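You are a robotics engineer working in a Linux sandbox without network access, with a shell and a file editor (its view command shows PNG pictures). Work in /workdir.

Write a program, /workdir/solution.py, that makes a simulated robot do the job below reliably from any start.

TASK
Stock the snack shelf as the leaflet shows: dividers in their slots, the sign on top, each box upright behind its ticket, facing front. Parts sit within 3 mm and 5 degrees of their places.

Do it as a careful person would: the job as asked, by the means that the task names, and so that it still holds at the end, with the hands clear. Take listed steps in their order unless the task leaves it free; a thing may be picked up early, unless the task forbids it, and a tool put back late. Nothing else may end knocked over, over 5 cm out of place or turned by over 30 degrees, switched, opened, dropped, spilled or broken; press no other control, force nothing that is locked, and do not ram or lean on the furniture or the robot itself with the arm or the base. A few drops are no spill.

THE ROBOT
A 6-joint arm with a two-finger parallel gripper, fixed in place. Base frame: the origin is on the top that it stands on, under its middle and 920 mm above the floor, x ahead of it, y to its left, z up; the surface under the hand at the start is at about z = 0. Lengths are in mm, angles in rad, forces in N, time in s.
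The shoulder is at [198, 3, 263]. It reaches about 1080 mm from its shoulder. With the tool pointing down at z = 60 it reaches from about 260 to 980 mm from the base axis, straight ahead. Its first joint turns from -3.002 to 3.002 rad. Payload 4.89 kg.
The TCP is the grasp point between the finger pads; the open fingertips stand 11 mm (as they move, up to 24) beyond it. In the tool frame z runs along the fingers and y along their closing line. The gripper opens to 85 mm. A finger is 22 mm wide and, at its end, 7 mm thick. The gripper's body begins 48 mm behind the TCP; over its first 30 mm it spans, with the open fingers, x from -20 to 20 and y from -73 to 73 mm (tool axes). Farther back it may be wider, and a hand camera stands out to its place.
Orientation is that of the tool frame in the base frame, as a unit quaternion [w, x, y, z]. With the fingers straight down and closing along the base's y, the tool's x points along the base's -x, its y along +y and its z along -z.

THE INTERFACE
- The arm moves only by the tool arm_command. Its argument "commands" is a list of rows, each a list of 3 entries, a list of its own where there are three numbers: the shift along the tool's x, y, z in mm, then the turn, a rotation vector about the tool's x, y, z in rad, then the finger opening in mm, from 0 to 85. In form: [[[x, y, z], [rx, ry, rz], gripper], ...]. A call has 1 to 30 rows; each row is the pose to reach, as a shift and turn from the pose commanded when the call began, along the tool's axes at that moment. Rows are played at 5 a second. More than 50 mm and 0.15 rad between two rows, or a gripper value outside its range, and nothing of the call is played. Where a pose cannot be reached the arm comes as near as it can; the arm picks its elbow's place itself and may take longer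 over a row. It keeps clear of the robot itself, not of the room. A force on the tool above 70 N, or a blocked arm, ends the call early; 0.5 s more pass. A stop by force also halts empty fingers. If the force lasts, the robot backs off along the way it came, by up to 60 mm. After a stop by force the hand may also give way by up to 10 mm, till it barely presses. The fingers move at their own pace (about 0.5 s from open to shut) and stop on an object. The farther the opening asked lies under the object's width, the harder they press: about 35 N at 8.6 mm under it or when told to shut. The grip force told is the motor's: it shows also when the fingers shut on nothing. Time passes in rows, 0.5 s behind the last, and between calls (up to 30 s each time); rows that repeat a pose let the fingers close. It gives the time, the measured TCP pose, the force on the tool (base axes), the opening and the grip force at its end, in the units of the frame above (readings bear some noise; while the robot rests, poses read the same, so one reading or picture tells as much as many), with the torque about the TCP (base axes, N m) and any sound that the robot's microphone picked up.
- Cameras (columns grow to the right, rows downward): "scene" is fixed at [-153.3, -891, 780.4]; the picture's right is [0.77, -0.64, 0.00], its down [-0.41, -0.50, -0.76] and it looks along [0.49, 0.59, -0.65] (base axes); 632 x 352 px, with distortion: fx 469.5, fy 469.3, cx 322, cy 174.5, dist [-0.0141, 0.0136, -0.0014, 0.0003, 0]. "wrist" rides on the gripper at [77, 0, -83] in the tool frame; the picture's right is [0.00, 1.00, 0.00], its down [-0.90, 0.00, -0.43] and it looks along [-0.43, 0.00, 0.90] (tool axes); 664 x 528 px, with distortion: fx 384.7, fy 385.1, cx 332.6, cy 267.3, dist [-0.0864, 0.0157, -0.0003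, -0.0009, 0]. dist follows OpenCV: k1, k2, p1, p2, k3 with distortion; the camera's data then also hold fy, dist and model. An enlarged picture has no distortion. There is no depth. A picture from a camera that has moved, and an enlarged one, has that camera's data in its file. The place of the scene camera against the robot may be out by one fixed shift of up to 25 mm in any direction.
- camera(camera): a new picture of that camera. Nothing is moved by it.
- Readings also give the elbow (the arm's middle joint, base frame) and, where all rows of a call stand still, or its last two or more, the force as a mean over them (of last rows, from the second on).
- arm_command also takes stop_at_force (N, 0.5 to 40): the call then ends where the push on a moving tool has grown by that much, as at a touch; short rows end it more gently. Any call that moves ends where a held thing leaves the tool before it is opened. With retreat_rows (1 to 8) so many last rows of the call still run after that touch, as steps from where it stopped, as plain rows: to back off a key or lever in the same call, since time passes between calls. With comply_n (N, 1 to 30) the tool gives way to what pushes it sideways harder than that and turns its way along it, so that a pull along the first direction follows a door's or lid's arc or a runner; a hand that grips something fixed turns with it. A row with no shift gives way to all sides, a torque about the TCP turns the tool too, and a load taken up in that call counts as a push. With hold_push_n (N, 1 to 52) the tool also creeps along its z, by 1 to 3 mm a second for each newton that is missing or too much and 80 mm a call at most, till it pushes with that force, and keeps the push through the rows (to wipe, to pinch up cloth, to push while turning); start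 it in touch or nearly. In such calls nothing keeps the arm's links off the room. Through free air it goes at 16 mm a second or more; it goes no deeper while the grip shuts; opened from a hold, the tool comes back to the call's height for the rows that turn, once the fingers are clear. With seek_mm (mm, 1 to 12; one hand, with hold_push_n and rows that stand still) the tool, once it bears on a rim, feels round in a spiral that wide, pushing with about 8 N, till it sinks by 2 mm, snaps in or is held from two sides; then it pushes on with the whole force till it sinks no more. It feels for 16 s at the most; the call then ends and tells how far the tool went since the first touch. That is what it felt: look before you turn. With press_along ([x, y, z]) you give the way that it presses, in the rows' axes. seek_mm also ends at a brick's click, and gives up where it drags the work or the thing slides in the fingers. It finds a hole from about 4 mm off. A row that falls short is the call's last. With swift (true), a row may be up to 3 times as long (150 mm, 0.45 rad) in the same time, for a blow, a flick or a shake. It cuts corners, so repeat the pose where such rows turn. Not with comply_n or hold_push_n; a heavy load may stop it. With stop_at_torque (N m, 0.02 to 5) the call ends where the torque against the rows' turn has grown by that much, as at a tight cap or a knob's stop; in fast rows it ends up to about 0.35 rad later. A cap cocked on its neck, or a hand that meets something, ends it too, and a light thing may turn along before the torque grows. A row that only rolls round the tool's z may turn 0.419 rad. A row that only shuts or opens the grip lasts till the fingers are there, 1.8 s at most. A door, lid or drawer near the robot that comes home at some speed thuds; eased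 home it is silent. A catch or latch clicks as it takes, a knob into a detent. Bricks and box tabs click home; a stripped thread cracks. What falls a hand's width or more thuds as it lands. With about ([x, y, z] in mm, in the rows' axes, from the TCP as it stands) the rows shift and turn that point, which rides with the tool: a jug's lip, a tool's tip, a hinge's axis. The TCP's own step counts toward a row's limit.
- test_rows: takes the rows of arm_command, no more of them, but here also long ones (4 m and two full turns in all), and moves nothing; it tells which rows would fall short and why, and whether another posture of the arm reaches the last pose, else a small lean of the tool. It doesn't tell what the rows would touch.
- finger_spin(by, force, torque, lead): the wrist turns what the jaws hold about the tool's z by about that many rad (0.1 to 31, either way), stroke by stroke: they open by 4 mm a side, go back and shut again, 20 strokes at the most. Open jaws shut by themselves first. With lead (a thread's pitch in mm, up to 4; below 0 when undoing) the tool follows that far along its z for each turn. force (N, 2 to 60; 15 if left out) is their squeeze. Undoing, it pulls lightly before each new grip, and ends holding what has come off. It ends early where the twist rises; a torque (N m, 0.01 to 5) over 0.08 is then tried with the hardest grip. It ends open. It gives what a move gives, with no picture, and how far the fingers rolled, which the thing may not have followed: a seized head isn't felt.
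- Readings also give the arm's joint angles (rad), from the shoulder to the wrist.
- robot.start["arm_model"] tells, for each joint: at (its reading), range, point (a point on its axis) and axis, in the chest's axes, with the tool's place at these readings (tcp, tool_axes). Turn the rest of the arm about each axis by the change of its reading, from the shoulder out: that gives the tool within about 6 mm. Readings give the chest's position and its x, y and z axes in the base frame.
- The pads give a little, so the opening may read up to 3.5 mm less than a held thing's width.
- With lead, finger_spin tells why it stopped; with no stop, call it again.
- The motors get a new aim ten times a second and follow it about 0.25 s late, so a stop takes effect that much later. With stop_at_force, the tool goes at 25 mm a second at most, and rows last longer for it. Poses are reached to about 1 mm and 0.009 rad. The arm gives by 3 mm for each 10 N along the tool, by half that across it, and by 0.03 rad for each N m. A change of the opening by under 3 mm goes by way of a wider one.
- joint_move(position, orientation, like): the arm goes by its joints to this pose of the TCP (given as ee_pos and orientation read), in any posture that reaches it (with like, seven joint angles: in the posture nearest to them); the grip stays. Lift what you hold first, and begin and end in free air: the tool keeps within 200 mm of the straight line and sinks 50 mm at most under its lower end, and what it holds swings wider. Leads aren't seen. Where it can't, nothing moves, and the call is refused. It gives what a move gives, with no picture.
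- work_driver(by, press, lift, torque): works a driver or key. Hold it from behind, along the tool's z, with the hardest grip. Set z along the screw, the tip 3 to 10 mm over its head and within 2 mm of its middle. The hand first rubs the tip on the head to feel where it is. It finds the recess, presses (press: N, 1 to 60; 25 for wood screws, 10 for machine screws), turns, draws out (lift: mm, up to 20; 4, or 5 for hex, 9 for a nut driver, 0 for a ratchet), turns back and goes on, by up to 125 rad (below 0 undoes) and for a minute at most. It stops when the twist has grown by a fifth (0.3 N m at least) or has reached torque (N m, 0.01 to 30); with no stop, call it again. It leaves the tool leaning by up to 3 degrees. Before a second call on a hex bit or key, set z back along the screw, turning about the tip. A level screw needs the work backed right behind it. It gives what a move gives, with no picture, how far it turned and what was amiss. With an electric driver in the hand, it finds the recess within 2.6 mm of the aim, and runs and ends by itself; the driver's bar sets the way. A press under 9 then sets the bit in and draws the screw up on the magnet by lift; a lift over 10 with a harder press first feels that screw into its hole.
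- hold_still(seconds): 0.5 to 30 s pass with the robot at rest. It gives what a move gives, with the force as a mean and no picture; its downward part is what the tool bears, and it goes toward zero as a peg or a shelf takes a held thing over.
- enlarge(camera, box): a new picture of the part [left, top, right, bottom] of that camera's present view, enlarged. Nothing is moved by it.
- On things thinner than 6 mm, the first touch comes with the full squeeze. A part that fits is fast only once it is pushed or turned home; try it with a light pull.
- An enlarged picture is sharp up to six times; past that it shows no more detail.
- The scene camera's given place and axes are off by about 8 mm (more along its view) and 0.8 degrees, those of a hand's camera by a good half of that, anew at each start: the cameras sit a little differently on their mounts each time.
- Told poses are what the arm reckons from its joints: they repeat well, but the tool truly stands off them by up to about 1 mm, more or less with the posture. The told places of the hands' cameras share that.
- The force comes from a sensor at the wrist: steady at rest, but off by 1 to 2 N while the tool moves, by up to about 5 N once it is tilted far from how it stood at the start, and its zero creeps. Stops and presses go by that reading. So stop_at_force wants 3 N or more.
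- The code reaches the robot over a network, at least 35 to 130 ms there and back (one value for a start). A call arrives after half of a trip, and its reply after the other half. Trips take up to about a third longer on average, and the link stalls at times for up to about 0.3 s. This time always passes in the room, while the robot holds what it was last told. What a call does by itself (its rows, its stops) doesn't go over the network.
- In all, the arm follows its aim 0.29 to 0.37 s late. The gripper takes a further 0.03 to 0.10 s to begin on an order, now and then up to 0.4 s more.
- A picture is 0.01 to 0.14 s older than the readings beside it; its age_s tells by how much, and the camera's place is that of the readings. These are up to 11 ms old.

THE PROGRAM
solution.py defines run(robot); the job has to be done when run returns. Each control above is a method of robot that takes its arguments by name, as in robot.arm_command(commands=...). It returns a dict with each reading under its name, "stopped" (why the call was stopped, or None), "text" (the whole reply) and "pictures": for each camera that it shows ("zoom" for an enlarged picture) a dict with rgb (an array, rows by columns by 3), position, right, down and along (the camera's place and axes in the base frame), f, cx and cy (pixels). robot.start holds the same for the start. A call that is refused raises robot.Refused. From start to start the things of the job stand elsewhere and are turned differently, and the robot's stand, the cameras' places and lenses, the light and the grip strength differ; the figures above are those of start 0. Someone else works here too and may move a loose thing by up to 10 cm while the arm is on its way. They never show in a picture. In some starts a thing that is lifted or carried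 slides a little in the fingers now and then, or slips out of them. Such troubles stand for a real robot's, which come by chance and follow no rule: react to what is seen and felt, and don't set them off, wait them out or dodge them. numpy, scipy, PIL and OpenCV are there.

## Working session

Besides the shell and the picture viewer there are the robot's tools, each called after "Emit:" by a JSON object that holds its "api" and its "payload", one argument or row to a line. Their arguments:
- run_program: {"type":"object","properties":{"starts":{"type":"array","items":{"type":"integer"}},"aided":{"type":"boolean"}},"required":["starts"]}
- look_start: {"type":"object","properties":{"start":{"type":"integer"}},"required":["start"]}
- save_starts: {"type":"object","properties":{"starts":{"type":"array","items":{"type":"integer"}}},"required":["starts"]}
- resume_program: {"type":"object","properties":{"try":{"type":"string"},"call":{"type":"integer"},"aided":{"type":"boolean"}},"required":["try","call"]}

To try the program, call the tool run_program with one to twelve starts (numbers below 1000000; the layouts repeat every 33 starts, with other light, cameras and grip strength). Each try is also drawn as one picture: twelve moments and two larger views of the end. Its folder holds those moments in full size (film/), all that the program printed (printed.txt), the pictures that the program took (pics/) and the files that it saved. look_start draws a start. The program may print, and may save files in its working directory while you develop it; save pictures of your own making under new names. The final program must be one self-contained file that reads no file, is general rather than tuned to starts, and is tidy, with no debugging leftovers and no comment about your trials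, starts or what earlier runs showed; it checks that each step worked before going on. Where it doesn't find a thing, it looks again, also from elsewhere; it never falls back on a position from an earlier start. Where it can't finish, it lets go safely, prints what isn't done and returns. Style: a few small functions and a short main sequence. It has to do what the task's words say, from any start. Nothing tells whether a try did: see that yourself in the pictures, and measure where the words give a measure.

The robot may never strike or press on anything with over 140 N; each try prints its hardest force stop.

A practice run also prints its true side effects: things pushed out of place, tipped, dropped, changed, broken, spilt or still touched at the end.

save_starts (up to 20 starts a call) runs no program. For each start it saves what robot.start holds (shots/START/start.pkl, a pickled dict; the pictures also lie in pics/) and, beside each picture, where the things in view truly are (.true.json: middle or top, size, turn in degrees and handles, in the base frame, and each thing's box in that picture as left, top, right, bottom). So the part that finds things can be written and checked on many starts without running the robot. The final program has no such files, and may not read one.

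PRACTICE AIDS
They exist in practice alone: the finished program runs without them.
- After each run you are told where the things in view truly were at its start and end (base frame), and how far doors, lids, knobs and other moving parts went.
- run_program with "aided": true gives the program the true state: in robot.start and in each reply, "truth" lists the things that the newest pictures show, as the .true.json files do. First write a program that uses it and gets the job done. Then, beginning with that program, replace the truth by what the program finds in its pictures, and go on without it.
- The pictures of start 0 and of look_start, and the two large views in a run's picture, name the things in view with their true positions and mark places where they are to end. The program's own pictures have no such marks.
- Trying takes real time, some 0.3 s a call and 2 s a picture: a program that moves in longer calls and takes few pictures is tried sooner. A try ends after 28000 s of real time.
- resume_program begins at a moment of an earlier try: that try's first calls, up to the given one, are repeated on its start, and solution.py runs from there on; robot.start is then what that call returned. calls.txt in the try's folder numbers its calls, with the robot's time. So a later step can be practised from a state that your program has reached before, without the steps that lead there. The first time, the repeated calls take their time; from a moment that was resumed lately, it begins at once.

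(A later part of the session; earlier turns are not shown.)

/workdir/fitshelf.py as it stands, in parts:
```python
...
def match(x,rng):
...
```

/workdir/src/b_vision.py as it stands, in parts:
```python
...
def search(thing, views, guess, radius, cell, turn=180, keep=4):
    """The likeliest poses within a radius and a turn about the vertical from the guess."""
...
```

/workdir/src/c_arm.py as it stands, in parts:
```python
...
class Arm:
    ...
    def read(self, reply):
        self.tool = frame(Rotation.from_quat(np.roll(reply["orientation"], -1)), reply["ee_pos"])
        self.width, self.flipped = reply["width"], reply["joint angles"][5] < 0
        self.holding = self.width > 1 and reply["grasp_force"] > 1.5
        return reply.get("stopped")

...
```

View /workdir/tmp/a.png

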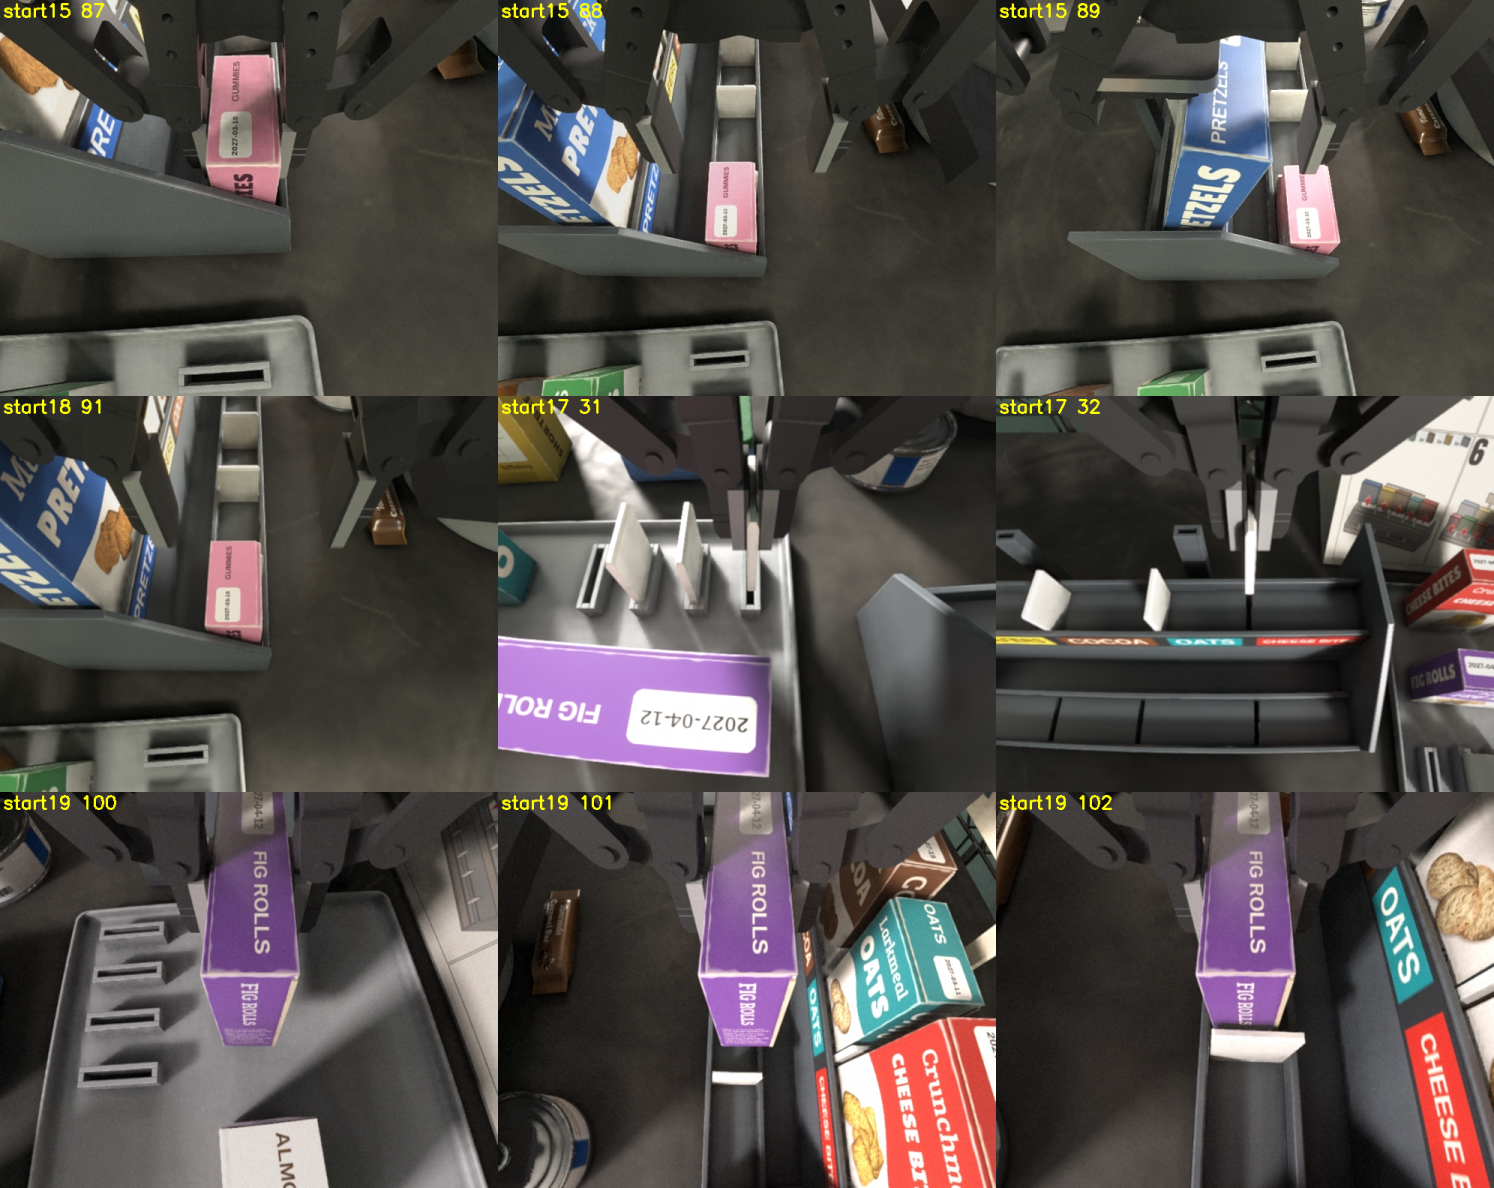

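```bash
cd /workdir && cat > grips.py <<'E'
import re,glob,sys
for r in sorted(sum((glob.glob(f'runs/{a}*') for a in sys.argv[1:]),[])):
    try: L=open(r+'/log.txt').read().split('\n')
    except: continue
    out={};name=None;prev=None
    for l in L:
        m=re.match(r'== (.*?) (\(|None)',l)
        if m: name=m.group(1);name='div' if 'divider' in name else name[:3];got=False;seen=False
        if 'fit sightings' in l: seen=True
        m=re.search(r'n=3 .* w ([\d.]+) ([\d.]+)',l)
        if m and name and seen and not got and float(m.group(1))<(31 if name not in('div','sig') else 5):
            got=True;out.setdefault(name,'%s/%s'%m.groups())
    print(r[5:].ljust(12),' '.join(f'{k} {v}' for k,v in out.items() if k!='sig'))
E
python3 grips.py 017 018 020 022; grep -n -i -B1 -A3 "crush\|broken" runs/*/printed.txt | head; cat t4.py | head -30
```

```text
017_start3   div 4.0/27.9 pre 28.3/13.8 waf 29.6/4.9 coc 27.9/14.3 oat 28.3/11.9 che 29.6/18.3 gum 23.7/7.0 min 28.3/13.0 tof 28.3/11.5 fig 24.8/5.7 alm 28.3/13.3
017_start6   div 4.0/24.7 pre 28.3/12.5 waf 29.6/4.3 coc 28.3/13.3 oat 28.3/10.8 che 30.0/16.7 gum 23.9/6.3 min 28.3/10.6 tof 28.3/10.7 fig 24.9/5.1 alm 28.3/11.0
018_start0   div 4.0/31.1 pre 28.4/10.7 waf 29.6/4.8 coc 28.4/10.4 oat 28.4/10.0 che 30.0/14.5 gum 24.0/5.6 min 28.4/10.4 tof 28.4/10.5 fig 24.8/5.6 alm 28.4/11.5
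018_start1   div 4.0/22.9 pre 28.4/9.3 waf 29.6/3.8 coc 28.4/9.9 oat 28.4/9.4 che 29.6/13.5 gum 24.4/6.8 tof 28.4/9.8 alm 28.4/9.9
018_start10  div 4.1/30.6
018_start12  div 4.0/20.5 waf 29.4/3.6 coc 28.5/8.8 oat 28.8/6.9 che 30.1/12.0 gum 24.8/5.7
018_start13  div 4.1/22.1 pre 28.4/8.3 waf 29.6/3.6 coc 28.4/10.0 oat 28.7/7.7 che 29.6/12.6 gum 24.9/6.2 min 28.4/9.1 tof 28.7/8.3 fig 25.2/4.4 alm 28.7/8.2
018_start25  div 4.1/36.3 pre 28.5/10.6 waf 29.6/5.1 coc 28.5/11.4 oat 28.5/11.3 che 29.6/16.5 gum 24.1/7.1 tof 28.5/12.4 fig 24.4/5.9 alm 28.5/11.3
018_start7   div 4.0/35.9 pre 28.4/11.4 waf 29.7/5.1 coc 28.4/11.0 oat 28.4/11.3 che 29.7/17.5 gum 24.1/6.6 min 28.4/12.3 tof 28.4/11.8
018_start8   div 3.9/33.7
020_start0   div 4.0/31.0 pre 28.4/10.4 waf 29.6/4.2 coc 28.4/10.3 oat 28.4/9.7 che 29.6/14.0 gum 24.0/5.8 min 28.4/10.7 tof 28.4/10.4 fig 24.8/5.0 alm 28.4/11.5
020_start1   div 4.0/23.2 pre 28.8/8.8 coc 28.4/10.4 oat 28.4/10.3 che 29.6/13.5 gum 24.8/5.6 min 28.4/10.1 tof 28.4/9.8 fig 25.2/4.7 alm 28.4/8.6
020_start12  div 4.0/20.6 pre 28.8/8.1 waf 29.4/2.9 coc 28.8/8.9 oat 28.8/7.0 che 30.1/10.9 gum 24.8/5.7 min 28.5/8.9 tof 28.8/7.3 fig 25.1/5.0 alm 28.8/7.1
020_start25  div 4.1/36.3 pre 28.5/11.0 waf 29.6/4.4 coc 28.5/11.2 oat 28.5/10.9 che 29.6/16.8 gum 24.1/6.9 min 28.5/13.0 tof 28.5/12.0 fig 24.4/5.8 alm 28.5/11.4
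022_start1   div 4.0/23.2 pre 28.4/9.6 waf 29.6/3.5 coc 28.4/9.9 oat 28.4/10.0 che 29.6/12.9 gum 24.8/6.1 min 28.4/8.8 tof 28.4/10.0 fig 25.2/5.0 alm 28.4/9.3
022_start15  div 4.1/21.2 pre 28.8/8.4 waf 29.5/2.6 coc 28.3/9.6 oat 28.8/7.4 che 29.5/12.0 gum 24.7/5.7 min 28.8/7.7 tof 28.3/8.8 fig 25.2/4.9 alm 28.8/7.9
022_start16  div 3.9/16.3 pre 28.3/9.1 waf 29.7/2.6 coc 28.3/9.0 oat 28.3/8.9 che 29.7/11.4 gum 24.4/6.4 min 28.3/9.3 tof 28.3/8.9 fig 25.3/4.6 alm 28.3/9.1
022_start17  div 4.0/18.2 pre 28.5/9.8 waf 29.5/3.1 coc 28.5/9.8 oat 28.5/9.7 che 29.5/12.6 gum 24.5/7.0 min 28.5/10.2 tof 28.5/10.0 fig 24.8/4.8 alm 28.5/9.6
022_start18  div 4.0/23.1 pre 28.3/9.8 waf 29.6/2.7 coc 28.3/10.1 oat 28.3/9.6 che 30.0/13.1 gum 24.9/6.0 min 28.3/9.6 tof 28.3/10.0 fig 25.3/5.1 alm 28.3/10.5
022_start19  div 4.0/21.0 pre 28.4/11.1 waf 29.5/3.3 coc 28.4/11.1 oat 28.4/11.5 che 29.5/14.1 gum 24.5/6.5 min 28.4/10.9 tof 28.4/11.1 fig 25.2/5.3 alm 28.4/10.3
022_start20  div 3.9/37.1 pre 28.3/15.3 waf 28.1/0.9 coc 28.1/17.4 oat 28.1/12.8 che 29.6/26.3 min 28.1/14.8 tof 28.1/15.8 fig 23.1/0.0 alm 27.6/12.3
022_start21  div 3.9/35.0 pre 28.1/14.1 waf 29.6/5.7 coc 28.3/14.4 oat 28.3/11.2 che 29.9/18.9 gum 23.9/6.4 min 28.3/12.1 tof 28.3/11.4 fig 24.4/6.1 alm 28.3/14.1
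from lib import *
import pickle,sys
cal=pickle.load(open('tmp/cal.pkl','rb'));W={}
class R: pass
for s in eval(sys.argv[1]):
    mount,S=cal[s];D=survey(s);V=[mkview(d,mount) for d in D[1:10]];TT=truth(s)
    r=R();r.start=D[0]['state'];job=Job(r);job.shelf.at=S;t0=time.time()
    job.spot(job.parts,V,(300,0),750);out=[]
    for p in job.parts:
        key='divider' if 'divider' in p.name else p.name[:3]
        tr=[tpose(t) for t in TT if key in t['name'] and 'yaw' in t]
        if p.at is None: out.append(key[:3]+':NONE');continue
        e=min((offset(a,p.at) for a in tr),key=lambda e:norm(e[:2])) if tr else None
        out.append(key[:3]+(':(%d,%d,%d)'%(*p.at[:2,3],heading(p.at)) if e is None or norm(e[:2])>3 else ':%.1f/%.0f'%(norm(e[:2]),e[5]%180 if key=='divider' and abs(e[5])>90 else e[5])))
    print(s,'%.0fs'%(time.time()-t0),*out,flush=True)
    pickle.dump((S,[p.at for p in job.parts]),open(f'tmp/world{s}.pkl','wb'))
```

```bash
cd /workdir; python3 grips.py 010 011 012 013 014 015 016; for r in 011_start4 012_start4 013_start2 013_start4 013_start5 014_start4 014_start5 015_start4 016_start4; do echo $r $(grep -h -o 'squeeze=[^,)]*' runs/$r/solution.py | tr '\n' ' ') $(grep -h -o '("[a-z ]*", [0-9]*, [0-9]*, [^)]*)' runs/$r/solution.py | grep "waf\|gum\|fig" | tr '\n' ' '); done | cut -c1-260; grep -h -i "sound\|heard" runs/022_start20/log.txt | cut -c1-260 | head -5; cat runs/022_start20/calls.txt | sed -n '296,300p' | cut -c1-300
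```

```text
010_start4   
011_start4   div 4.1/27.1
013_start2   
013_start4   
013_start5   div 3.9/22.9
014_start4   div 4.1/27.1 pre 28.1/18.8 waf 25.7/11.8 coc 27.5/19.8 oat 28.1/18.8 che 29.6/26.7 gum 23.1/7.0 min 27.5/18.9 tof 27.2/18.5 fig 23.1/6.6
014_start5   div 3.9/22.9 pre 26.3/15.9 waf 24.4/12.8 coc 26.9/23.3 oat 26.9/23.4 che 29.7/25.9 gum 23.2/8.0 min 26.0/14.9 tof 27.2/23.6 fig 22.7/8.3 alm 26.0/15.4
011_start4 ("wafers", 66, 96, 50, 0.69, 1) ("gummies", 54, 60, 343, 0.33, -1) ("fig rolls", 88, 74, 275, 0.41, -1)
012_start4
013_start2 ("wafers", 66, 96, 50, 0.69, 1) ("gummies", 54, 60, 343, 0.33, -1) ("fig rolls", 88, 74, 275, 0.41, -1)
013_start4 ("wafers", 66, 96, 50, 0.69, 1) ("gummies", 54, 60, 343, 0.33, -1) ("fig rolls", 88, 74, 275, 0.41, -1)
013_start5 ("wafers", 66, 96, 50, 0.69, 1) ("gummies", 54, 60, 343, 0.33, -1) ("fig rolls", 88, 74, 275, 0.41, -1)
014_start4 ("wafers", 66, 96, 50, 0.69, 1) ("gummies", 54, 60, 343, 0.33, -1) ("fig rolls", 88, 74, 275, 0.41, -1)
014_start5 ("wafers", 66, 96, 50, 0.69, 1) ("gummies", 54, 60, 343, 0.33, -1) ("fig rolls", 88, 74, 275, 0.41, -1)
015_start4 ("wafers", 66, 96, 50, 0.69, 1) ("gummies", 54, 60, 343, 0.33, -1) ("fig rolls", 88, 74, 275, 0.41, -1) ("gummy", 234, 445, -78, 64)
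016_start4 ("wafers", 66, 96, 50, 0.69, 1) ("gummies", 54, 60, 343, 0.33, -1) ("fig rolls", 88, 74, 275, 0.41, -1)
   #381 joint n=0 t=688 [368.3, 258.7, 339.8] F [0.4, 1.1, -0.5] w 28.1 0.1   heard: thud
296 537.0 s arm_command
297 540.9 s arm_command
298 542.7 s arm_command
299 544.7 s arm_command
300 545.4 s test_rows
```

```bash
cd /workdir && wc -l src/*.py && cat src/a_geometry.py
```

```text
  231 src/a_geometry.py
  260 src/b_vision.py
  156 src/c_arm.py
  390 src/d_job.py
  102 src/z_debug.py
 1139 total
"""Stock the snack shelf as its leaflet shows: dividers, sign, back row, front row.

Things are found by fitting their edges to wrist-camera pictures. Poses are 4 x 4 matrices in
mm, angles are in degrees unless said otherwise. A part's own frame lies in the middle of its
top: x along its width, y to its back, z up. The shelf's lies in the middle of its underside.
"""
from contextlib import suppress
from dataclasses import dataclass, field
from functools import cached_property, lru_cache
from heapq import heappop, heappush
from itertools import groupby, islice, product

import cv2
import numpy as np
from numpy.linalg import inv, norm
from scipy.optimize import least_squares
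from scipy.spatial.transform import Rotation


# ---------------------------------------------------------------- geometry

def frame(rotation, position):
    result = np.eye(4)
    result[:3, :3], result[:3, 3] = rotation.as_matrix(), position
    return result


def pose(x=0, y=0, z=0, yaw=0, pitch=0, roll=0):
    return frame(Rotation.from_euler("ZYX", [yaw, pitch, roll], degrees=True), (x, y, z))


def twist(six):
    """The pose for a shift and a rotation vector."""
    return frame(Rotation.from_rotvec(six[3:], degrees=True), six[:3])


def offset(a, b):
    """Shift and rotation vector from pose a to pose b, in a's axes."""
    step = inv(a) @ b
    return np.r_[step[:3, 3], Rotation.from_matrix(step[:3, :3]).as_rotvec(degrees=True)]


def apply(transform, points):
    return points @ transform[:3, :3].T + transform[:3, 3]


def heading(transform):
    """How far a pose is turned about the vertical, judged by its y axis."""
    return np.degrees(np.arctan2(-transform[0, 1], transform[1, 1]))


def bearing(transform):
    """The direction in which a pose lies from the robot."""
    return np.degrees(np.arctan2(transform[1, 3], transform[0, 3]))


def facing(transform):
    """The pose turned by a quarter, so that its x axis points away from the robot."""
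    return transform @ pose(yaw=90 if transform[:2, 1] @ transform[:2, 3] > 0 else -90)


def block(x0, x1, y0, y1, z0, z1):
    return x0, x1, [(y0, z0), (y1, z0), (y1, z1), (y0, z1)]


def patch(x0, x1, y0, y1, z0=0, z1=0):
    """Points spread over a rectangle."""
    axes = [np.linspace(a, b, 1 + int(abs(b - a) / 2)) for a, b in ((x0, x1), (y0, y1), (z0, z1))]
    return np.array(list(product(*axes)))


class Shape:
    """Convex prisms along x, each (x0, x1, counter-clockwise outline in y and z)."""

    def __init__(self, prisms, spacing=3.0):
        points, ways, planes, corners = [], [], [], []
        for x0, x1, outline in prisms:
            ends = [np.array([(x, y, z) for y, z in outline], float) for x in (x0, x1)]
            edges = {(*a, *b) for a, b in zip(*ends)}
            edges |= {(*end[i - 1], *end[i]) for end in ends for i in range(len(end))}
            for a, b in (np.reshape(edge, (2, 3)) for edge in sorted(edges)):
                if norm(b - a) > 1:
                    count = int(np.ceil(norm(b - a) / spacing))
                    points += list(a + np.outer((np.arange(count) + 0.5) / count, b - a))
                    ways += [(b - a) / norm(b - a)] * count
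            faces = [(-1, 0, 0, x0), (1, 0, 0, -x1)]
            for a, b in zip(np.roll(ends[0], 1, 0), ends[0]):
                out = np.cross(b - a, (1, 0, 0)) / norm(b - a)
                faces.append((*out, -out @ a))
            planes.append((faces + faces)[:7])
            corners.append(np.vstack(ends))
        self.points, self.ways = np.array(points), np.array(ways)
        self.planes, self.corners = np.array(planes), corners

    def faces(self, where):
        return self.planes @ inv(where)


def distance(points, faces):
    """A lower bound of each point's distance from the solids; below zero inside them."""
    return (faces[..., :3] @ points.T + faces[..., 3:]).max(1).min(0)


def hidden(points, eye, faces):
    """Which points a solid hides from the eye."""
    a = faces[..., :3] @ points.T + faces[..., 3:] + 0.15
    b = faces[..., :3] @ eye[:, None] + faces[..., 3:] + 0.15
    cut = a / (a - b + 1e-12)
    enters = np.where((a > 0) & (b < 0), cut, 0).max(1)
    leaves = np.where((a < 0) & (b > 0), cut, 1).min(1)
    return ((enters < leaves) & ~((a > 0) & (b > 0)).any(1)).any(0)


# ---------------------------------------------------------------- the things

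TRAY_FLOOR = 4
WHITE = None
HALF_TURN = pose(yaw=180)
# Each tier of the shelf: the middle of its lane, its floor, its slots, and its boxes from left
# to right as (name, width, height, hue, saturation, the side of the lid that bears the date
# label, how far the fingers may pinch the box without crushing it).
TIERS = [
    (20.3, 78, (-103.9, -29.3, 51.3, 113.9),
     [("pretzels", 88, 100, 217, 0.56, 1, 5), ("wafers", 66, 96, 50, 0.69, 1, 2),
      ("cocoa", 72, 104, 22, 0.46, 1, 5), ("oats", 54, 92, 182, 0.49, 1, 5),
      ("cheese bites", 78, 100, 3, 0.6, -1, 5)]),
    (-54.8, 22, (-137.9, -51.3, 23.3, 119.9),
     [("gummies", 54, 60, 343, 0.33, -1, 8), ("mints", 78, 70, 120, 0.39, -1, 5),
      ("toffee", 66, 66, 30, 0.7, -1, 5), ("fig rolls", 88, 74, 275, 0.41, -1, 7),
      ("almonds", 72, 68, 0, 0, 1, 5)]),
]
INNER_END, SLOT_DEPTH, SOCKET_Y, SOCKET_TOP, SOCKET_DEPTH = 198.2, 14, 69.4, 112, 26


@dataclass(eq=False)
class Thing:
    name: str
    shape: Shape
    size: tuple                                   # width, thickness, height
    outline: Shape                                # the edges that show while it stands
    marks: Shape = None                           # the edges that show between the fingers
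    paint: list = field(default_factory=list)     # (colour, weight, points)
    lettering: np.ndarray = None                  # points in print that a half turn would miss
    place: np.ndarray = None                      # where it belongs, in the shelf's frame
    socket: float = 0                             # how deep it plugs in there
    reversible: bool = False                      # whether it may go in either way round
    pinch: float = 9                              # how far the fingers close in on it
    depth: float = 0                              # how far they should reach down its sides
    at: np.ndarray = None                         # where it was last seen
    done: bool = False


def make_shelf():
    end, wall = INNER_END, [(-76.3, 0), (76.3, 0), (76.3, 112), (-1.4, 112), (-76.3, 50)]
    prisms = [(-end - 5, -end, wall), (end, end + 5, wall)]
    for y, floor, slots, _ in TIERS:
        prisms += [block(-end, end, y - 21.8, y - 18, 0, floor + 12),
                   block(-end, end, y + 18, y + 21.8, 0, floor + 12),
                   block(-end, end, y - 18, y + 18, 0, floor)]
        prisms += [block(x - 2.3, x + 2.3, y - 18, y + 18, floor - 0.5, floor) for x in slots]
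    for x in (-70, 70):
        prisms += [block(x - a, x + a, SOCKET_Y - b, SOCKET_Y + b, low, SOCKET_TOP)
                   for a, b, low in ((9.8, 5.2, 0), (6.8, 2.3, SOCKET_TOP - 0.5))]
    shape = Shape(prisms, spacing=5)
    return Thing("shelf", shape, (406, 153, 0), shape)


def make_divider(name, x, y, floor):
    around = [patch(-15, 15, 6, 8), patch(-15, 15, -8, -6),
              patch(20, 28, -2, 2), patch(-28, -20, -2, 2)]
    paint = [(WHITE, 1, patch(-15, 15, -1, 1)), (WHITE, -1, np.vstack(around))]
    whole, upper, marks = (Shape([block(-a, a, -b, b, *z)], 1.4) for a, b, *z in
                           ((17, 2, -52, 0), (16.5, 2, SLOT_DEPTH - 52, 0), (17, 1.4, -51.5, -51)))
    return Thing(name, whole, (34, 4, 52), upper, marks, paint, socket=SLOT_DEPTH, depth=32,
                 place=pose(x, y, floor - SLOT_DEPTH + 52, yaw=90), reversible=True)


def make_sign():
    whole, upper = (Shape([block(-100, 100, -2, 2, -50, 0), block(-76, -64, -2, 2, -z, -50),
                           block(64, 76, -2, 2, -z, -50)], 2) for z in (145, 145 - SOCKET_DEPTH))
    paint = [(WHITE, 1, patch(-98, 98, -1, 1)),
             (WHITE, -0.7, np.vstack([patch(-98, 98, 5, 7), patch(-98, 98, -7, -5)]))]
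    return Thing("sign", whole, (200, 4, 145), upper, None, paint, socket=SOCKET_DEPTH, depth=46,
                 place=pose(0, SOCKET_Y, SOCKET_TOP - SOCKET_DEPTH + 145))


def make_box(name, width, height, hue, saturation, side, pinch, x, y, floor):
    """On a coloured lid the date label and the fold of the flap show as edges."""
    half, label = width / 2 - 0.4, sorted((0.088 * width * side, 0.459 * width * side))
    plain = patch(2 - half, half - 2, -13, -6)
    folds, labels, paint = (-14.6, 14.6), [], [(WHITE, 1, plain)]
    if saturation:
        folds, labels = (-14.6, -12.4, 14.6), [block(*label, -3.5, 9.9, -0.5, 0)]
        paint = [((hue, saturation), 0.7, plain),
                 (WHITE, 0.3, patch(label[0] + 1, label[1] - 1, -2, 9))]
    panels = [block(-half, half, a, b, -height, 0) for a, b in zip(folds, folds[1:])]
    whole = [block(-half, half, -15, 15, -height, 0)]
    return Thing(name, Shape(whole), (width, 30, height), Shape(panels + labels, 2.5),
                 Shape(whole + labels, 5), paint, patch(6 - half, half - 6, 2.2, 4.4),
                 place=pose(x, y, floor + height), pinch=pinch, depth=40)


def make_steps():
    """The parts of each of the leaflet's steps."""
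    dividers, boxes = [], []
    for row, (y, floor, slots, snacks) in zip(("back", "front"), TIERS):
        dividers.append([make_divider(f"{row} divider {i + 1}", x, y, floor)
                         for i, x in enumerate(slots)])
        sides = np.array([-INNER_END - 2, *slots, INNER_END + 2])
        boxes.append([make_box(*snack, x, y, floor)
                      for snack, x in zip(snacks, (sides[:-1] + sides[1:]) / 2)])
    return dividers + [[make_sign()]] + boxes


def fingertip(opening):
    """How far the fingertips stand beyond the TCP."""
    return 24.4 - 13.4 * ((opening - 8) / 77) ** 2


@lru_cache
def hand_shape(opening):
    """Fingers, links and body, then the wrist and the camera, in the tool frame."""
    y, tip, knuckle = opening / 2, fingertip(opening), 62 + 0.13 * opening
    right = [(11, [(y, tip - 38), (y + 7.5, tip - 38), (y + 7.5, tip), (y, tip)]),
             (14, [(y, tip - 56), (y + 31, tip - 51), (y + 7.5, tip - 33), (y, tip - 33)]),
             (20, [(8, -90), (knuckle, -90), (knuckle, -64), (y + 31, tip - 51), (y, tip - 51)])]
    prisms = [(-x, x, side) for x, outline in right
              for side in (outline, [(-a, b) for a, b in outline[::-1]])]
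    prisms += [block(-20, 20, -38, 38, -78, -48), block(-40, 40, -40, 40, -200, -78),
               block(40, 100, -45, 45, -115, -75)]
    return Shape(prisms, spacing=6)
```

```bash
cd /workdir && cat src/b_vision.py
```

```text
# ---------------------------------------------------------------- seeing

def sample(image, pixels):
    """Values of an image at pixels given as an array of rows by columns by 2."""
    return cv2.remap(image, pixels.astype(np.float32), None, cv2.INTER_LINEAR,
                     borderMode=cv2.BORDER_REPLICATE).astype(np.float32)


def likeness(rgb, colour):
    """From 0 to 1: how well pixels match a hue and saturation, or white, in any light."""
    hue, saturation, value = cv2.split(cv2.cvtColor(np.float32(rgb) / 255, cv2.COLOR_RGB2HSV))
    if colour is WHITE:
        return np.clip(1.6 * value - 0.5, 0, 1) * np.clip(1.6 - 4 * saturation, 0, 1)
    off_hue = ((hue - colour[0] + 180) % 360 - 180) / (4 + 3 / colour[1])
    off_saturation = np.log((saturation + 0.02) / colour[1]) / 0.4
    return np.exp(-0.5 * (off_hue ** 2 + off_saturation ** 2)) * np.clip(value / 0.15 - 1, 0, 1)


class View:
    """A wrist picture without distortion. `mount` is the camera's error, shared by all views."""

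    def __init__(self, picture, tool, opening, mount):
        axes = np.array([picture["right"], picture["down"], picture["along"]]).T
        self.told, self.mount = frame(Rotation.from_matrix(axes), picture["position"]), mount
        lens = np.array([[picture["f"], 0, picture["cx"]],
                         [0, picture.get("fy", picture["f"]), picture["cy"]], [0, 0, 1]])
        rows, columns = picture["rgb"].shape[:2]
        self.lens = lens + [[0, 0, 24], [0, 0, 16], [0, 0, 0]]
        x, y = cv2.initUndistortRectifyMap(lens, np.array(picture.get("dist", np.zeros(5))), None,
                                           self.lens, (columns + 48, rows + 32), cv2.CV_32FC1)
        rgb = cv2.remap(picture["rgb"], x, y, cv2.INTER_CUBIC, borderMode=cv2.BORDER_REPLICATE)
        rgb = cv2.GaussianBlur(np.float32(rgb), (0, 0), 0.7)
        self.rgb = np.uint8(rgb.round())
        self.slopes = [np.int16(cv2.Sobel(rgb, -1, dx, 1 - dx).round()) for dx in (1, 0)]
        self.level = np.int16(8 * (cv2.blur(rgb.mean(2), (7, 7)) + 25))     # scaled like the slopes
        free = ((x > 2) & (y > 2) & (x < columns - 3) & (y < rows - 3)).astype(np.uint8)
        for corners in hand_shape(round(opening)).corners[:7]:
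            outline = cv2.convexHull(self.project(apply(tool, corners)).astype(np.int32))
            cv2.fillConvexPoly(free, outline, 0)
        self.free = cv2.erode(free, np.ones((9, 9)), borderValue=0)

    @property
    def camera(self):
        return self.told @ self.mount

    def project(self, points):
        rays = apply(inv(self.camera), points) @ self.lens.T
        return rays[:, :2] / np.maximum(rays[:, 2:], 1)

    def shows(self, points, faces):
        seen = sample(self.free, self.project(points)[None])[0] > 0.5
        seen[seen] = ~hidden(points[seen], self.camera[:3, 3], faces)
        return seen

    @cached_property
    def level_edges(self):
        """Edge strength times cos and sin of twice the heading that a level edge would have."""
        dx, dy = np.float32(self.slopes)
        twice = ((dx + 1j * dy) ** 2).sum(2)
        slope = np.sqrt(twice)
        v, u = np.indices(slope.shape)
        line = np.dstack([slope.real, slope.imag, -slope.real * u - slope.imag * v])
        normal = line @ (self.lens @ self.camera[:3, :3].T)
        angle = 2 * np.arctan2(normal[..., 1], normal[..., 0])
        strength = abs(slope) / (abs(slope) + 0.08 * self.level)
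        return np.dstack([-strength * np.cos(angle), -strength * np.sin(angle)]).astype(np.float32)


def from_above(views, images, corner, cells, cell, z):
    """The mean of the views' images on a level grid of square cells at height z."""
    total, count = 0, np.float32(0.2)
    grid = np.array([[cell, 0, corner[0]], [0, cell, corner[1]], [0, 0, z], [0, 0, 1]])
    for view, image in zip(views, images):
        warp = view.lens @ inv(view.camera)[:3] @ grid
        blur = 0.5 * cell * view.lens[0, 0] / max(view.camera[2, 3] - z, 50)
        seen, values = (cv2.warpPerspective(layer, warp, (cells, cells), flags=cv2.WARP_INVERSE_MAP
                                            | cv2.INTER_LINEAR).reshape(cells, cells, -1)
                        for layer in (view.free, cv2.GaussianBlur(image, (0, 0), blur)))
        total, count = total + seen * values, count + seen
    return total / count


def search(thing, views, guess, radius, cell, turn=180, keep=4):
    """The likeliest poses within a radius and a turn about the vertical from the guess."""
    tilt = pose(z=guess[2, 3], yaw=-heading(guess)) @ pose(*-guess[:3, 3]) @ guess
    points, ways = apply(tilt, thing.outline.points), thing.outline.ways @ tilt[:3, :3].T
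    top = (abs(ways[:, 2]) < 0.1) & (distance(points + (0, 0, 1), thing.shape.faces(tilt)) > 0.5)
    points, ways = points[top], np.exp(2j * np.arctan2(ways[top, 1], ways[top, 0]))
    rim = int((norm(points[:, :2], axis=1).max() + 15) / cell)
    inner = int(radius / cell)
    grid = guess[:2, 3] - (inner + rim) * cell, 2 * (inner + rim) + 1, cell
    edges, layers = [view.level_edges for view in views], []
    for z in np.unique(points[:, 2].round()):
        level = points[:, 2].round() == z
        layers.append((from_above(views, edges, *grid, z), points[level], ways[level] / len(ways)))
    for colour, weight, spots in thing.paint:
        spots, images = apply(tilt, spots), [likeness(view.rgb, colour) for view in views]
        layers.append((from_above(views, images, *grid, spots[:, 2].max()), spots,
                       np.full(len(spots), 0.6 * weight / len(spots))))
    yaws = heading(guess) + np.linspace(-turn, turn, 2 + int(turn * rim / 50))
    best, best_yaw = np.full((2, 2 * inner + 1, 2 * inner + 1), -1, np.float32)
    for yaw in yaws:
        score = 0
        for image, spots, weights in layers:
            if np.iscomplexobj(weights):
                weights = (weights * np.exp(2j * np.radians(yaw))).view(float)
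            kernel = np.zeros((2 * rim + 1, 2 * rim + 1, image.shape[2]), np.float32)
            u, v = (apply(pose(yaw=yaw), spots)[:, :2] / cell + rim).round().astype(int).T
            np.add.at(kernel, (v, u), weights.reshape(len(spots), -1))
            score = score + cv2.matchTemplate(image, kernel, cv2.TM_CCORR)
        best_yaw[score > best], best = yaw, np.maximum(score, best)
    v, u = np.nonzero(best == cv2.dilate(best, np.ones((9, 9))))
    return [pose(*guess[:2, 3] + (np.array([u[i], v[i]]) - inner) * cell, 0, best_yaw[v[i], u[i]])
            @ tilt for i in np.argsort(-best[v, u])[:keep]]


def edge_profiles(shape, where, view, others, steps):
    """For each visible edge point: the picture's edges at those steps (mm) across it, and how
    far the point moves across for each of the six ways to move the shape."""
    points = apply(where, shape.points)
    seen = view.shows(points, np.vstack([shape.faces(where), *others]))
    if not seen.any():
        return np.zeros((0, len(steps))), np.zeros((0, 6))
    points, pixels = points[seen], view.project(points[seen])
    along = view.project(points + shape.ways[seen] @ where[:3, :3].T) - pixels
    along /= norm(along, axis=1, keepdims=True) + 1e-9
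    across = along[:, ::-1] * (1, -1)
    scale = np.maximum(view.lens[0, 0] / apply(inv(view.camera), points)[:, 2:], 1.6)
    moves = [((view.project(apply(where @ twist(0.1 * way), shape.points[seen])) - pixels)
              * across).sum(1) for way in np.eye(6)]
    probes = pixels[:, None] + (scale * steps)[..., None] * across[:, None]
    dx, dy = (sample(slope, probes) for slope in view.slopes)
    crossing, running = (norm(dx * way[:, None, :1] + dy * way[:, None, 1:], axis=2)
                         for way in (across, along))
    peaks = (crossing >= np.roll(crossing, 1, 1)) & (crossing > np.roll(crossing, -1, 1))
    peaks[:, [0, -1]] = False
    slope = (np.maximum(crossing - running, 0) / sample(view.level, probes)) ** 2
    return peaks * slope / (slope + 0.04 ** 2), np.array(moves).T / (0.1 * scale)


def fit(shape, start, views, slack, reaches=(5, 2.5, 1.5), others=()):
    """Move a shape onto the pictures' edges. `slack` is the doubt about the start pose in its
    six ways. Gives the pose and the share of its visible edges that the pictures bear out."""
    shift, stiffness = np.zeros(6), np.diag(1 / np.maximum(slack, 1e-3) ** 2)
    for reach in reaches:
        steps = np.linspace(-reach, reach, 41)
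        peaks, moves = map(np.vstack, zip(*(
            edge_profiles(shape, start @ twist(shift), view, others, steps) for view in views)))
        change = np.zeros(6)
        for spread in np.geomspace(reach / 2, reach / 5, 10):
            pull = peaks * np.exp(-0.5 * ((steps - (moves @ change)[:, None]) / spread) ** 2)
            trust = pull.sum(1) / (pull.sum(1) + 0.4)
            aims = pull @ steps / (pull.sum(1) + 1e-9)
            change = np.linalg.solve(moves.T * trust @ moves + stiffness,
                                     moves.T @ (trust * aims) - stiffness @ shift)
        shift += change
    near = abs(steps - (moves @ change)[:, None]) < 0.8
    return start @ twist(shift), (peaks * near).max(1).sum() / (len(peaks) + 8)


def mean_over(points, faces, views, measure, unseen):
    """The mean of measure(view, pixels) over a patch; views count by how large they show it."""
    total, weight = 20 * unseen, 20
    for view in views:
        pixels = view.project(points[view.shows(points, faces)]).astype(np.float32)
        if len(pixels) > 2:
            area = cv2.contourArea(cv2.convexHull(pixels))
            total, weight = total + area * measure(view, pixels[None]).mean(), weight + area
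    return total / weight


def looks_right(thing, where, views, others):
    """How well a thing's colours and its lettering show, were it at that pose."""
    def colour_match(colour):
        return lambda view, pixels: likeness(sample(view.rgb, pixels), colour)

    def print_contrast(view, pixels):
        slope = norm(np.dstack([sample(slope, pixels) for slope in view.slopes]), axis=2)
        return slope / (slope + 0.1 * sample(view.level, pixels))

    faces = np.vstack([thing.shape.faces(where), *others])
    colours = sum(weight * mean_over(apply(where, spots), faces, views, colour_match(colour), 0)
                  for colour, weight, spots in thing.paint)
    if thing.lettering is None:
        return colours, 0
    return colours, mean_over(apply(where, thing.lettering), faces, views, print_contrast, 0.25)


def sightings(part, views, guess, radius, others, keep=4, lean=0):
    """Convincing poses of a part near a guess, the best first."""
    found, plain = [], part.lettering is None
    cell = 1.5 if radius < 200 else 2.5
    for start in search(part, views, guess, radius, cell, 90 if plain else 180, keep) + [guess]:
        for turned in [start] if plain else [start, start @ HALF_TURN]:
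            where, support = fit(part.outline, turned, views, (3, 3, 0.3, lean, 0, 4), others=others)
            colours, lettering = looks_right(part, where, views, others)
            rating = support * np.sqrt(max(colours, 0))
            if rating > 0.25:
                found.append((rating + lettering / 2, where))
    return [where for _, where in sorted(found, key=lambda one: -one[0])]


def fit_hold(part, held, tool, view, aside):
    """How a part sits in the fingers. It may lie so many mm aside, and may have slid down; a box
    may also have turned round the pads. Also gives how well its marks then lie on edges."""
    marks = apply(held, part.marks.points[abs(part.marks.ways @ held[1, :3]) > 0.9])
    marks = marks[~hidden(apply(tool, marks), view.camera[:3, 3], part.shape.faces(tool @ held))]
    if not len(marks):
        return held, 0
    dx, dy = np.float32(view.slopes)
    edges = norm(dy, axis=2) - norm(dx, axis=2)
    if np.ptp(marks[:, 1]) < 5:                 # the short end of a bright strip
        edges = dy.mean(2) - cv2.blur(dy.mean(2), (41, 1))
    edges = np.maximum(edges, 0) / view.level
    edges = cv2.GaussianBlur(edges / (edges + 0.05), (0, 0), 1)
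    down = -tool[2, :3] * (1, 0, 1)
    slides = np.array(list(product(np.linspace(-3, 3, 25), np.linspace(-3, 18, 127))))
    shifts = slides @ [aside / 3 * np.cross((0, 1, 0), down), 2 * down]
    doubt = slides[:, 0] ** 2 / 2 + np.log1p(slides[:, 1] ** 2)
    found = []
    for angle in [0] if part.socket else np.linspace(-10, 10, 41):
        turned = pose(z=5, pitch=angle) @ pose(z=-5)
        pixels = view.project(apply(tool, apply(turned, marks) + shifts[:, None]).reshape(-1, 3))
        match = sample(edges, pixels.reshape(len(shifts), -1, 2)).mean(1)
        rating = match - 0.02 * (doubt + np.log1p(angle ** 2))
        best = rating.argmax()
        found.append((rating[best], pose(*shifts[best]) @ turned @ held, match[best]))
    return max(found, key=lambda one: one[0])[1:]


def bare_spots(shelf, views):
    """Places on the table behind the shelf, those that the views show to be plainest first."""
    edges = [np.minimum(norm(np.dstack(view.slopes), axis=2) / view.level, 0.2) for view in views]
    clutter = cv2.GaussianBlur(from_above(views, edges, (-800, -800), 320, 5, 0), (0, 0), 11)
    spots = apply(facing(shelf.at), np.mgrid[160:201:40, -120:121:40, :1].reshape(3, -1).T)[:, :2]
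    return sorted(spots, key=lambda spot: clutter[tuple(((spot[::-1] + 800) / 5).astype(int))])


def calibrate(shelf, views):
    """Find the camera's mount error and the shelf's pose from views of the shelf."""
    def misses(values):
        views[0].mount[:] = twist(values[:6])
        where = shelf.at @ pose(*values[6:])
        return np.concatenate([(view.project(apply(where, points)) - pixels).ravel() / 10
                               for view, points, pixels in matches] + [values[8:9]])

    for slack in (3, 1):
        matches = []
        for view in views:
            guess = search(shelf, [view], shelf.at, 24, 2, turn=4)[0] if slack > 1 else shelf.at
            where = fit(shelf.shape, guess, [view], slack * np.array([1, 1, 1, 0.2, 0.2, 0.3]),
                        (4, 3, 2, 1.5))[0]
            seen = view.shows(apply(where, shelf.shape.points), shelf.shape.faces(where))
            points = shelf.shape.points[seen]
            matches.append((view, points, view.project(apply(where, points))))
        values = least_squares(misses, np.r_[offset(np.eye(4), views[0].mount), np.zeros(4)]).x
        misses(values)
        shelf.at = shelf.at @ pose(*values[6:])
```

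```bash
cd /workdir && cat src/c_arm.py
```

```text
# ---------------------------------------------------------------- the arm

DOWN = pose(pitch=180)      # fingers straight down, the camera toward -x
CRUISE = 118                # whatever crosses the table stays above this height
SAG = 22                    # room for a load to slide down in the fingers
CEILING = 372               # the TCP stays below this one


class Trouble(Exception):
    """A step did not work."""


def joints(tool, flipped):
    """The six joint angles (rad) for a tool pose, elbow up, with the wrist flipped or not."""
    wrist = tool[:3, 3] - 242.1 * tool[:3, 2] - (60, 0, 263)
    pan = np.arctan2(wrist[1], wrist[0]) - np.arcsin(134 / max(norm(wrist[:2]), 134))
    ahead, side = np.array([[np.cos(pan), np.sin(pan), 0], [-np.sin(pan), np.cos(pan), 0]])
    sign = -1 if flipped else 1
    link = sign * np.cross(tool[:3, 2], side)
    link /= norm(link)
    out, up = (wrist - 100 * link) @ ahead, wrist[2] - 100 * link[2]
    elbow = np.arccos(np.clip((out ** 2 + up ** 2 - 425 ** 2 - 392 ** 2) / (2 * 425 * 392), -1, 1))
    lift = np.arctan2(out, up) - np.arctan2(392 * np.sin(elbow), 425 + 392 * np.cos(elbow))
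    bend = lift + elbow + np.arctan2(sign * link[2], sign * link @ ahead) - np.pi * flipped
    return np.array([pan, lift, elbow, bend, sign * np.arccos(tool[:3, 2] @ side),
                     np.arctan2(link @ tool[:3, 1], -link @ tool[:3, 0])])


def reachable(tool, flipped, spare=0.0):
    """Whether the joints allow a pose, with so many rad to spare."""
    _, _, elbow, bend, _, roll = joints(tool, flipped)
    off_axis = norm(tool[:2, 3] - 242.1 * tool[:2, 2] - (60, 0))
    return (0.2 < elbow < 2.79 - spare and bend > spare - 1.14 and abs(roll) < 3.03 - 3 * spare
            and off_axis > 145)


def arm_room(tool, flipped):
    """How far the hand keeps from the middle of the upper arm."""
    pan, lift = np.degrees(joints(tool, flipped)[:2])
    upper_arm = pose(60, 0, 263, yaw=pan, pitch=lift) @ pose(y=137)
    points = apply(inv(upper_arm) @ tool, hand_shape(85).points)
    return norm(np.minimum(points, (np.inf, np.inf, 0)), axis=1).min()


def raised(tool, by=0, to=-np.inf):
    return pose(z=max(by, to - tool[2, 3])) @ tool


def highest(tool, z, flipped):
    """The tool raised as near to the height z as the joints allow."""
    lifted = (raised(tool, to=height) for height in np.arange(z, tool[2, 3], -10))
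    return next((up for up in lifted if reachable(up, flipped, 0.01)), tool)


def line(a, b, flipped, step=42):
    """Poses from a to b, on an arc round the base, turning the way that the wrist allows."""
    change = np.degrees(joints(b, flipped) - joints(a, flipped))
    swing, turn = bearing(b) - bearing(a), heading(b) - heading(a)
    turn += 360 * round((change[0] - change[5] - turn) / 360)
    tilt = offset(a, pose(yaw=-turn) @ b)[3:]
    shift = (pose(yaw=-swing) @ b - a)[:3, 3]
    length = np.hypot(norm(shift), np.radians(swing) * max(norm(a[:2, 3]), norm(b[:2, 3])))
    count = 1 + int(max(length, 6 * (abs(turn) + norm(tilt))) / step)
    path = []
    for t in np.arange(1, count + 1) / count:
        path.append(pose(yaw=t * turn) @ a @ twist([0, 0, 0, *t * tilt]))
        path[-1][:3, 3] = apply(pose(yaw=t * swing), a[:3, 3] + t * shift)
    return path


def through(stations, flipped, step=42):
    return [tool for a, b in zip(stations, stations[1:]) if not np.allclose(a, b)
            for tool in line(a, b, flipped, step)]


def gap(shape, where, things):
    """How near a shape at that pose comes to the things."""
    points, faces, least = apply(where, shape.points), shape.faces(where), 99
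    for thing in things:
        if norm(thing.at[:2, 3] - where[:2, 3]) < thing.size[0] / 2 + 150:
            least = min(least, distance(points, thing.shape.faces(thing.at)).min(),
                        distance(apply(thing.at, thing.shape.points), faces).min())
    return least


class Arm:
    def __init__(self, robot):
        self.robot, self.mount, self.opening = robot, np.eye(4), 85
        self.read(robot.start)

    def read(self, reply):
        self.tool = frame(Rotation.from_quat(np.roll(reply["orientation"], -1)), reply["ee_pos"])
        self.width, self.flipped = reply["width"], reply["joint angles"][5] < 0
        self.holding = self.width > 1 and reply["grasp_force"] > 1.5
        return reply.get("stopped")

    def rows(self, path):
        rows, turn = [], np.zeros(3)
        for step in (offset(self.tool, tool) for tool in path):
            long_way = step[3:] * (1 - 360 / (norm(step[3:]) + 1e-9))
            turn = min(step[3:], long_way, key=lambda one: norm(one - turn))
            rows.append([step[:3].tolist(), np.radians(turn).tolist(), float(self.opening)])
        return rows

    def allows(self, *paths):
        """Ask the robot whether it can follow paths, one after the other, without meeting itself."""
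        sparse = [tool for path in paths
                  for tool in path[::-1][::1 + len(path) // (30 // len(paths))][::-1]]
        return "every row" in self.robot.test_rows(commands=self.rows(sparse))["text"]

    def follow(self, path, **stops):
        """Play a path; gives the reason if it was stopped."""
        for first in range(0, len(path), 24):
            piece = path[first:first + 24]
            rows = self.rows(piece + piece[-1:])
            stopped = self.read(self.robot.arm_command(commands=rows, **stops))
            if stopped or norm(offset(piece[-1], self.tool)) > 6:
                return stopped or "the arm fell short"
        return None

    def play(self, path, **stops):
        stopped = self.follow(path, **stops)
        if stopped:
            raise Trouble(stopped)

    def move(self, goal, step=42, **stops):
        self.play(line(self.tool, goal, self.flipped, step), **stops)

    def grip(self, opening):
        self.opening = opening
        self.follow([self.tool] * 2)

    def held_fast(self, way):
        """Whether the load resists a small move sideways, as it does in a socket."""
        start = raised(self.tool, 1.5)
        self.move(start)
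        stopped = self.follow(line(start, pose(*5 * way) @ start, self.flipped, 0.7), stop_at_force=4)
        self.move(start)
        return bool(stopped) and self.holding

    def feel_in(self):
        """Press down and feel round for the opening that the held part has missed."""
        self.read(self.robot.arm_command(commands=self.rows([self.tool] * 10), hold_push_n=8,
                                         seek_mm=4, press_along=(-self.tool[2, :3]).tolist()))

    def flip_wrist(self):
        angles = np.insert(joints(self.tool, not self.flipped), 2, 0)
        quaternion = np.roll(Rotation.from_matrix(self.tool[:3, :3]).as_quat(), 1)
        self.read(self.robot.joint_move(position=self.tool[:3, 3].tolist(),
                                        orientation=quaternion.tolist(), like=angles.tolist()))

    def look(self):
        picture = self.robot.camera(camera="wrist")["pictures"]["wrist"]
        return View(picture, self.tool, self.width, self.mount)
```

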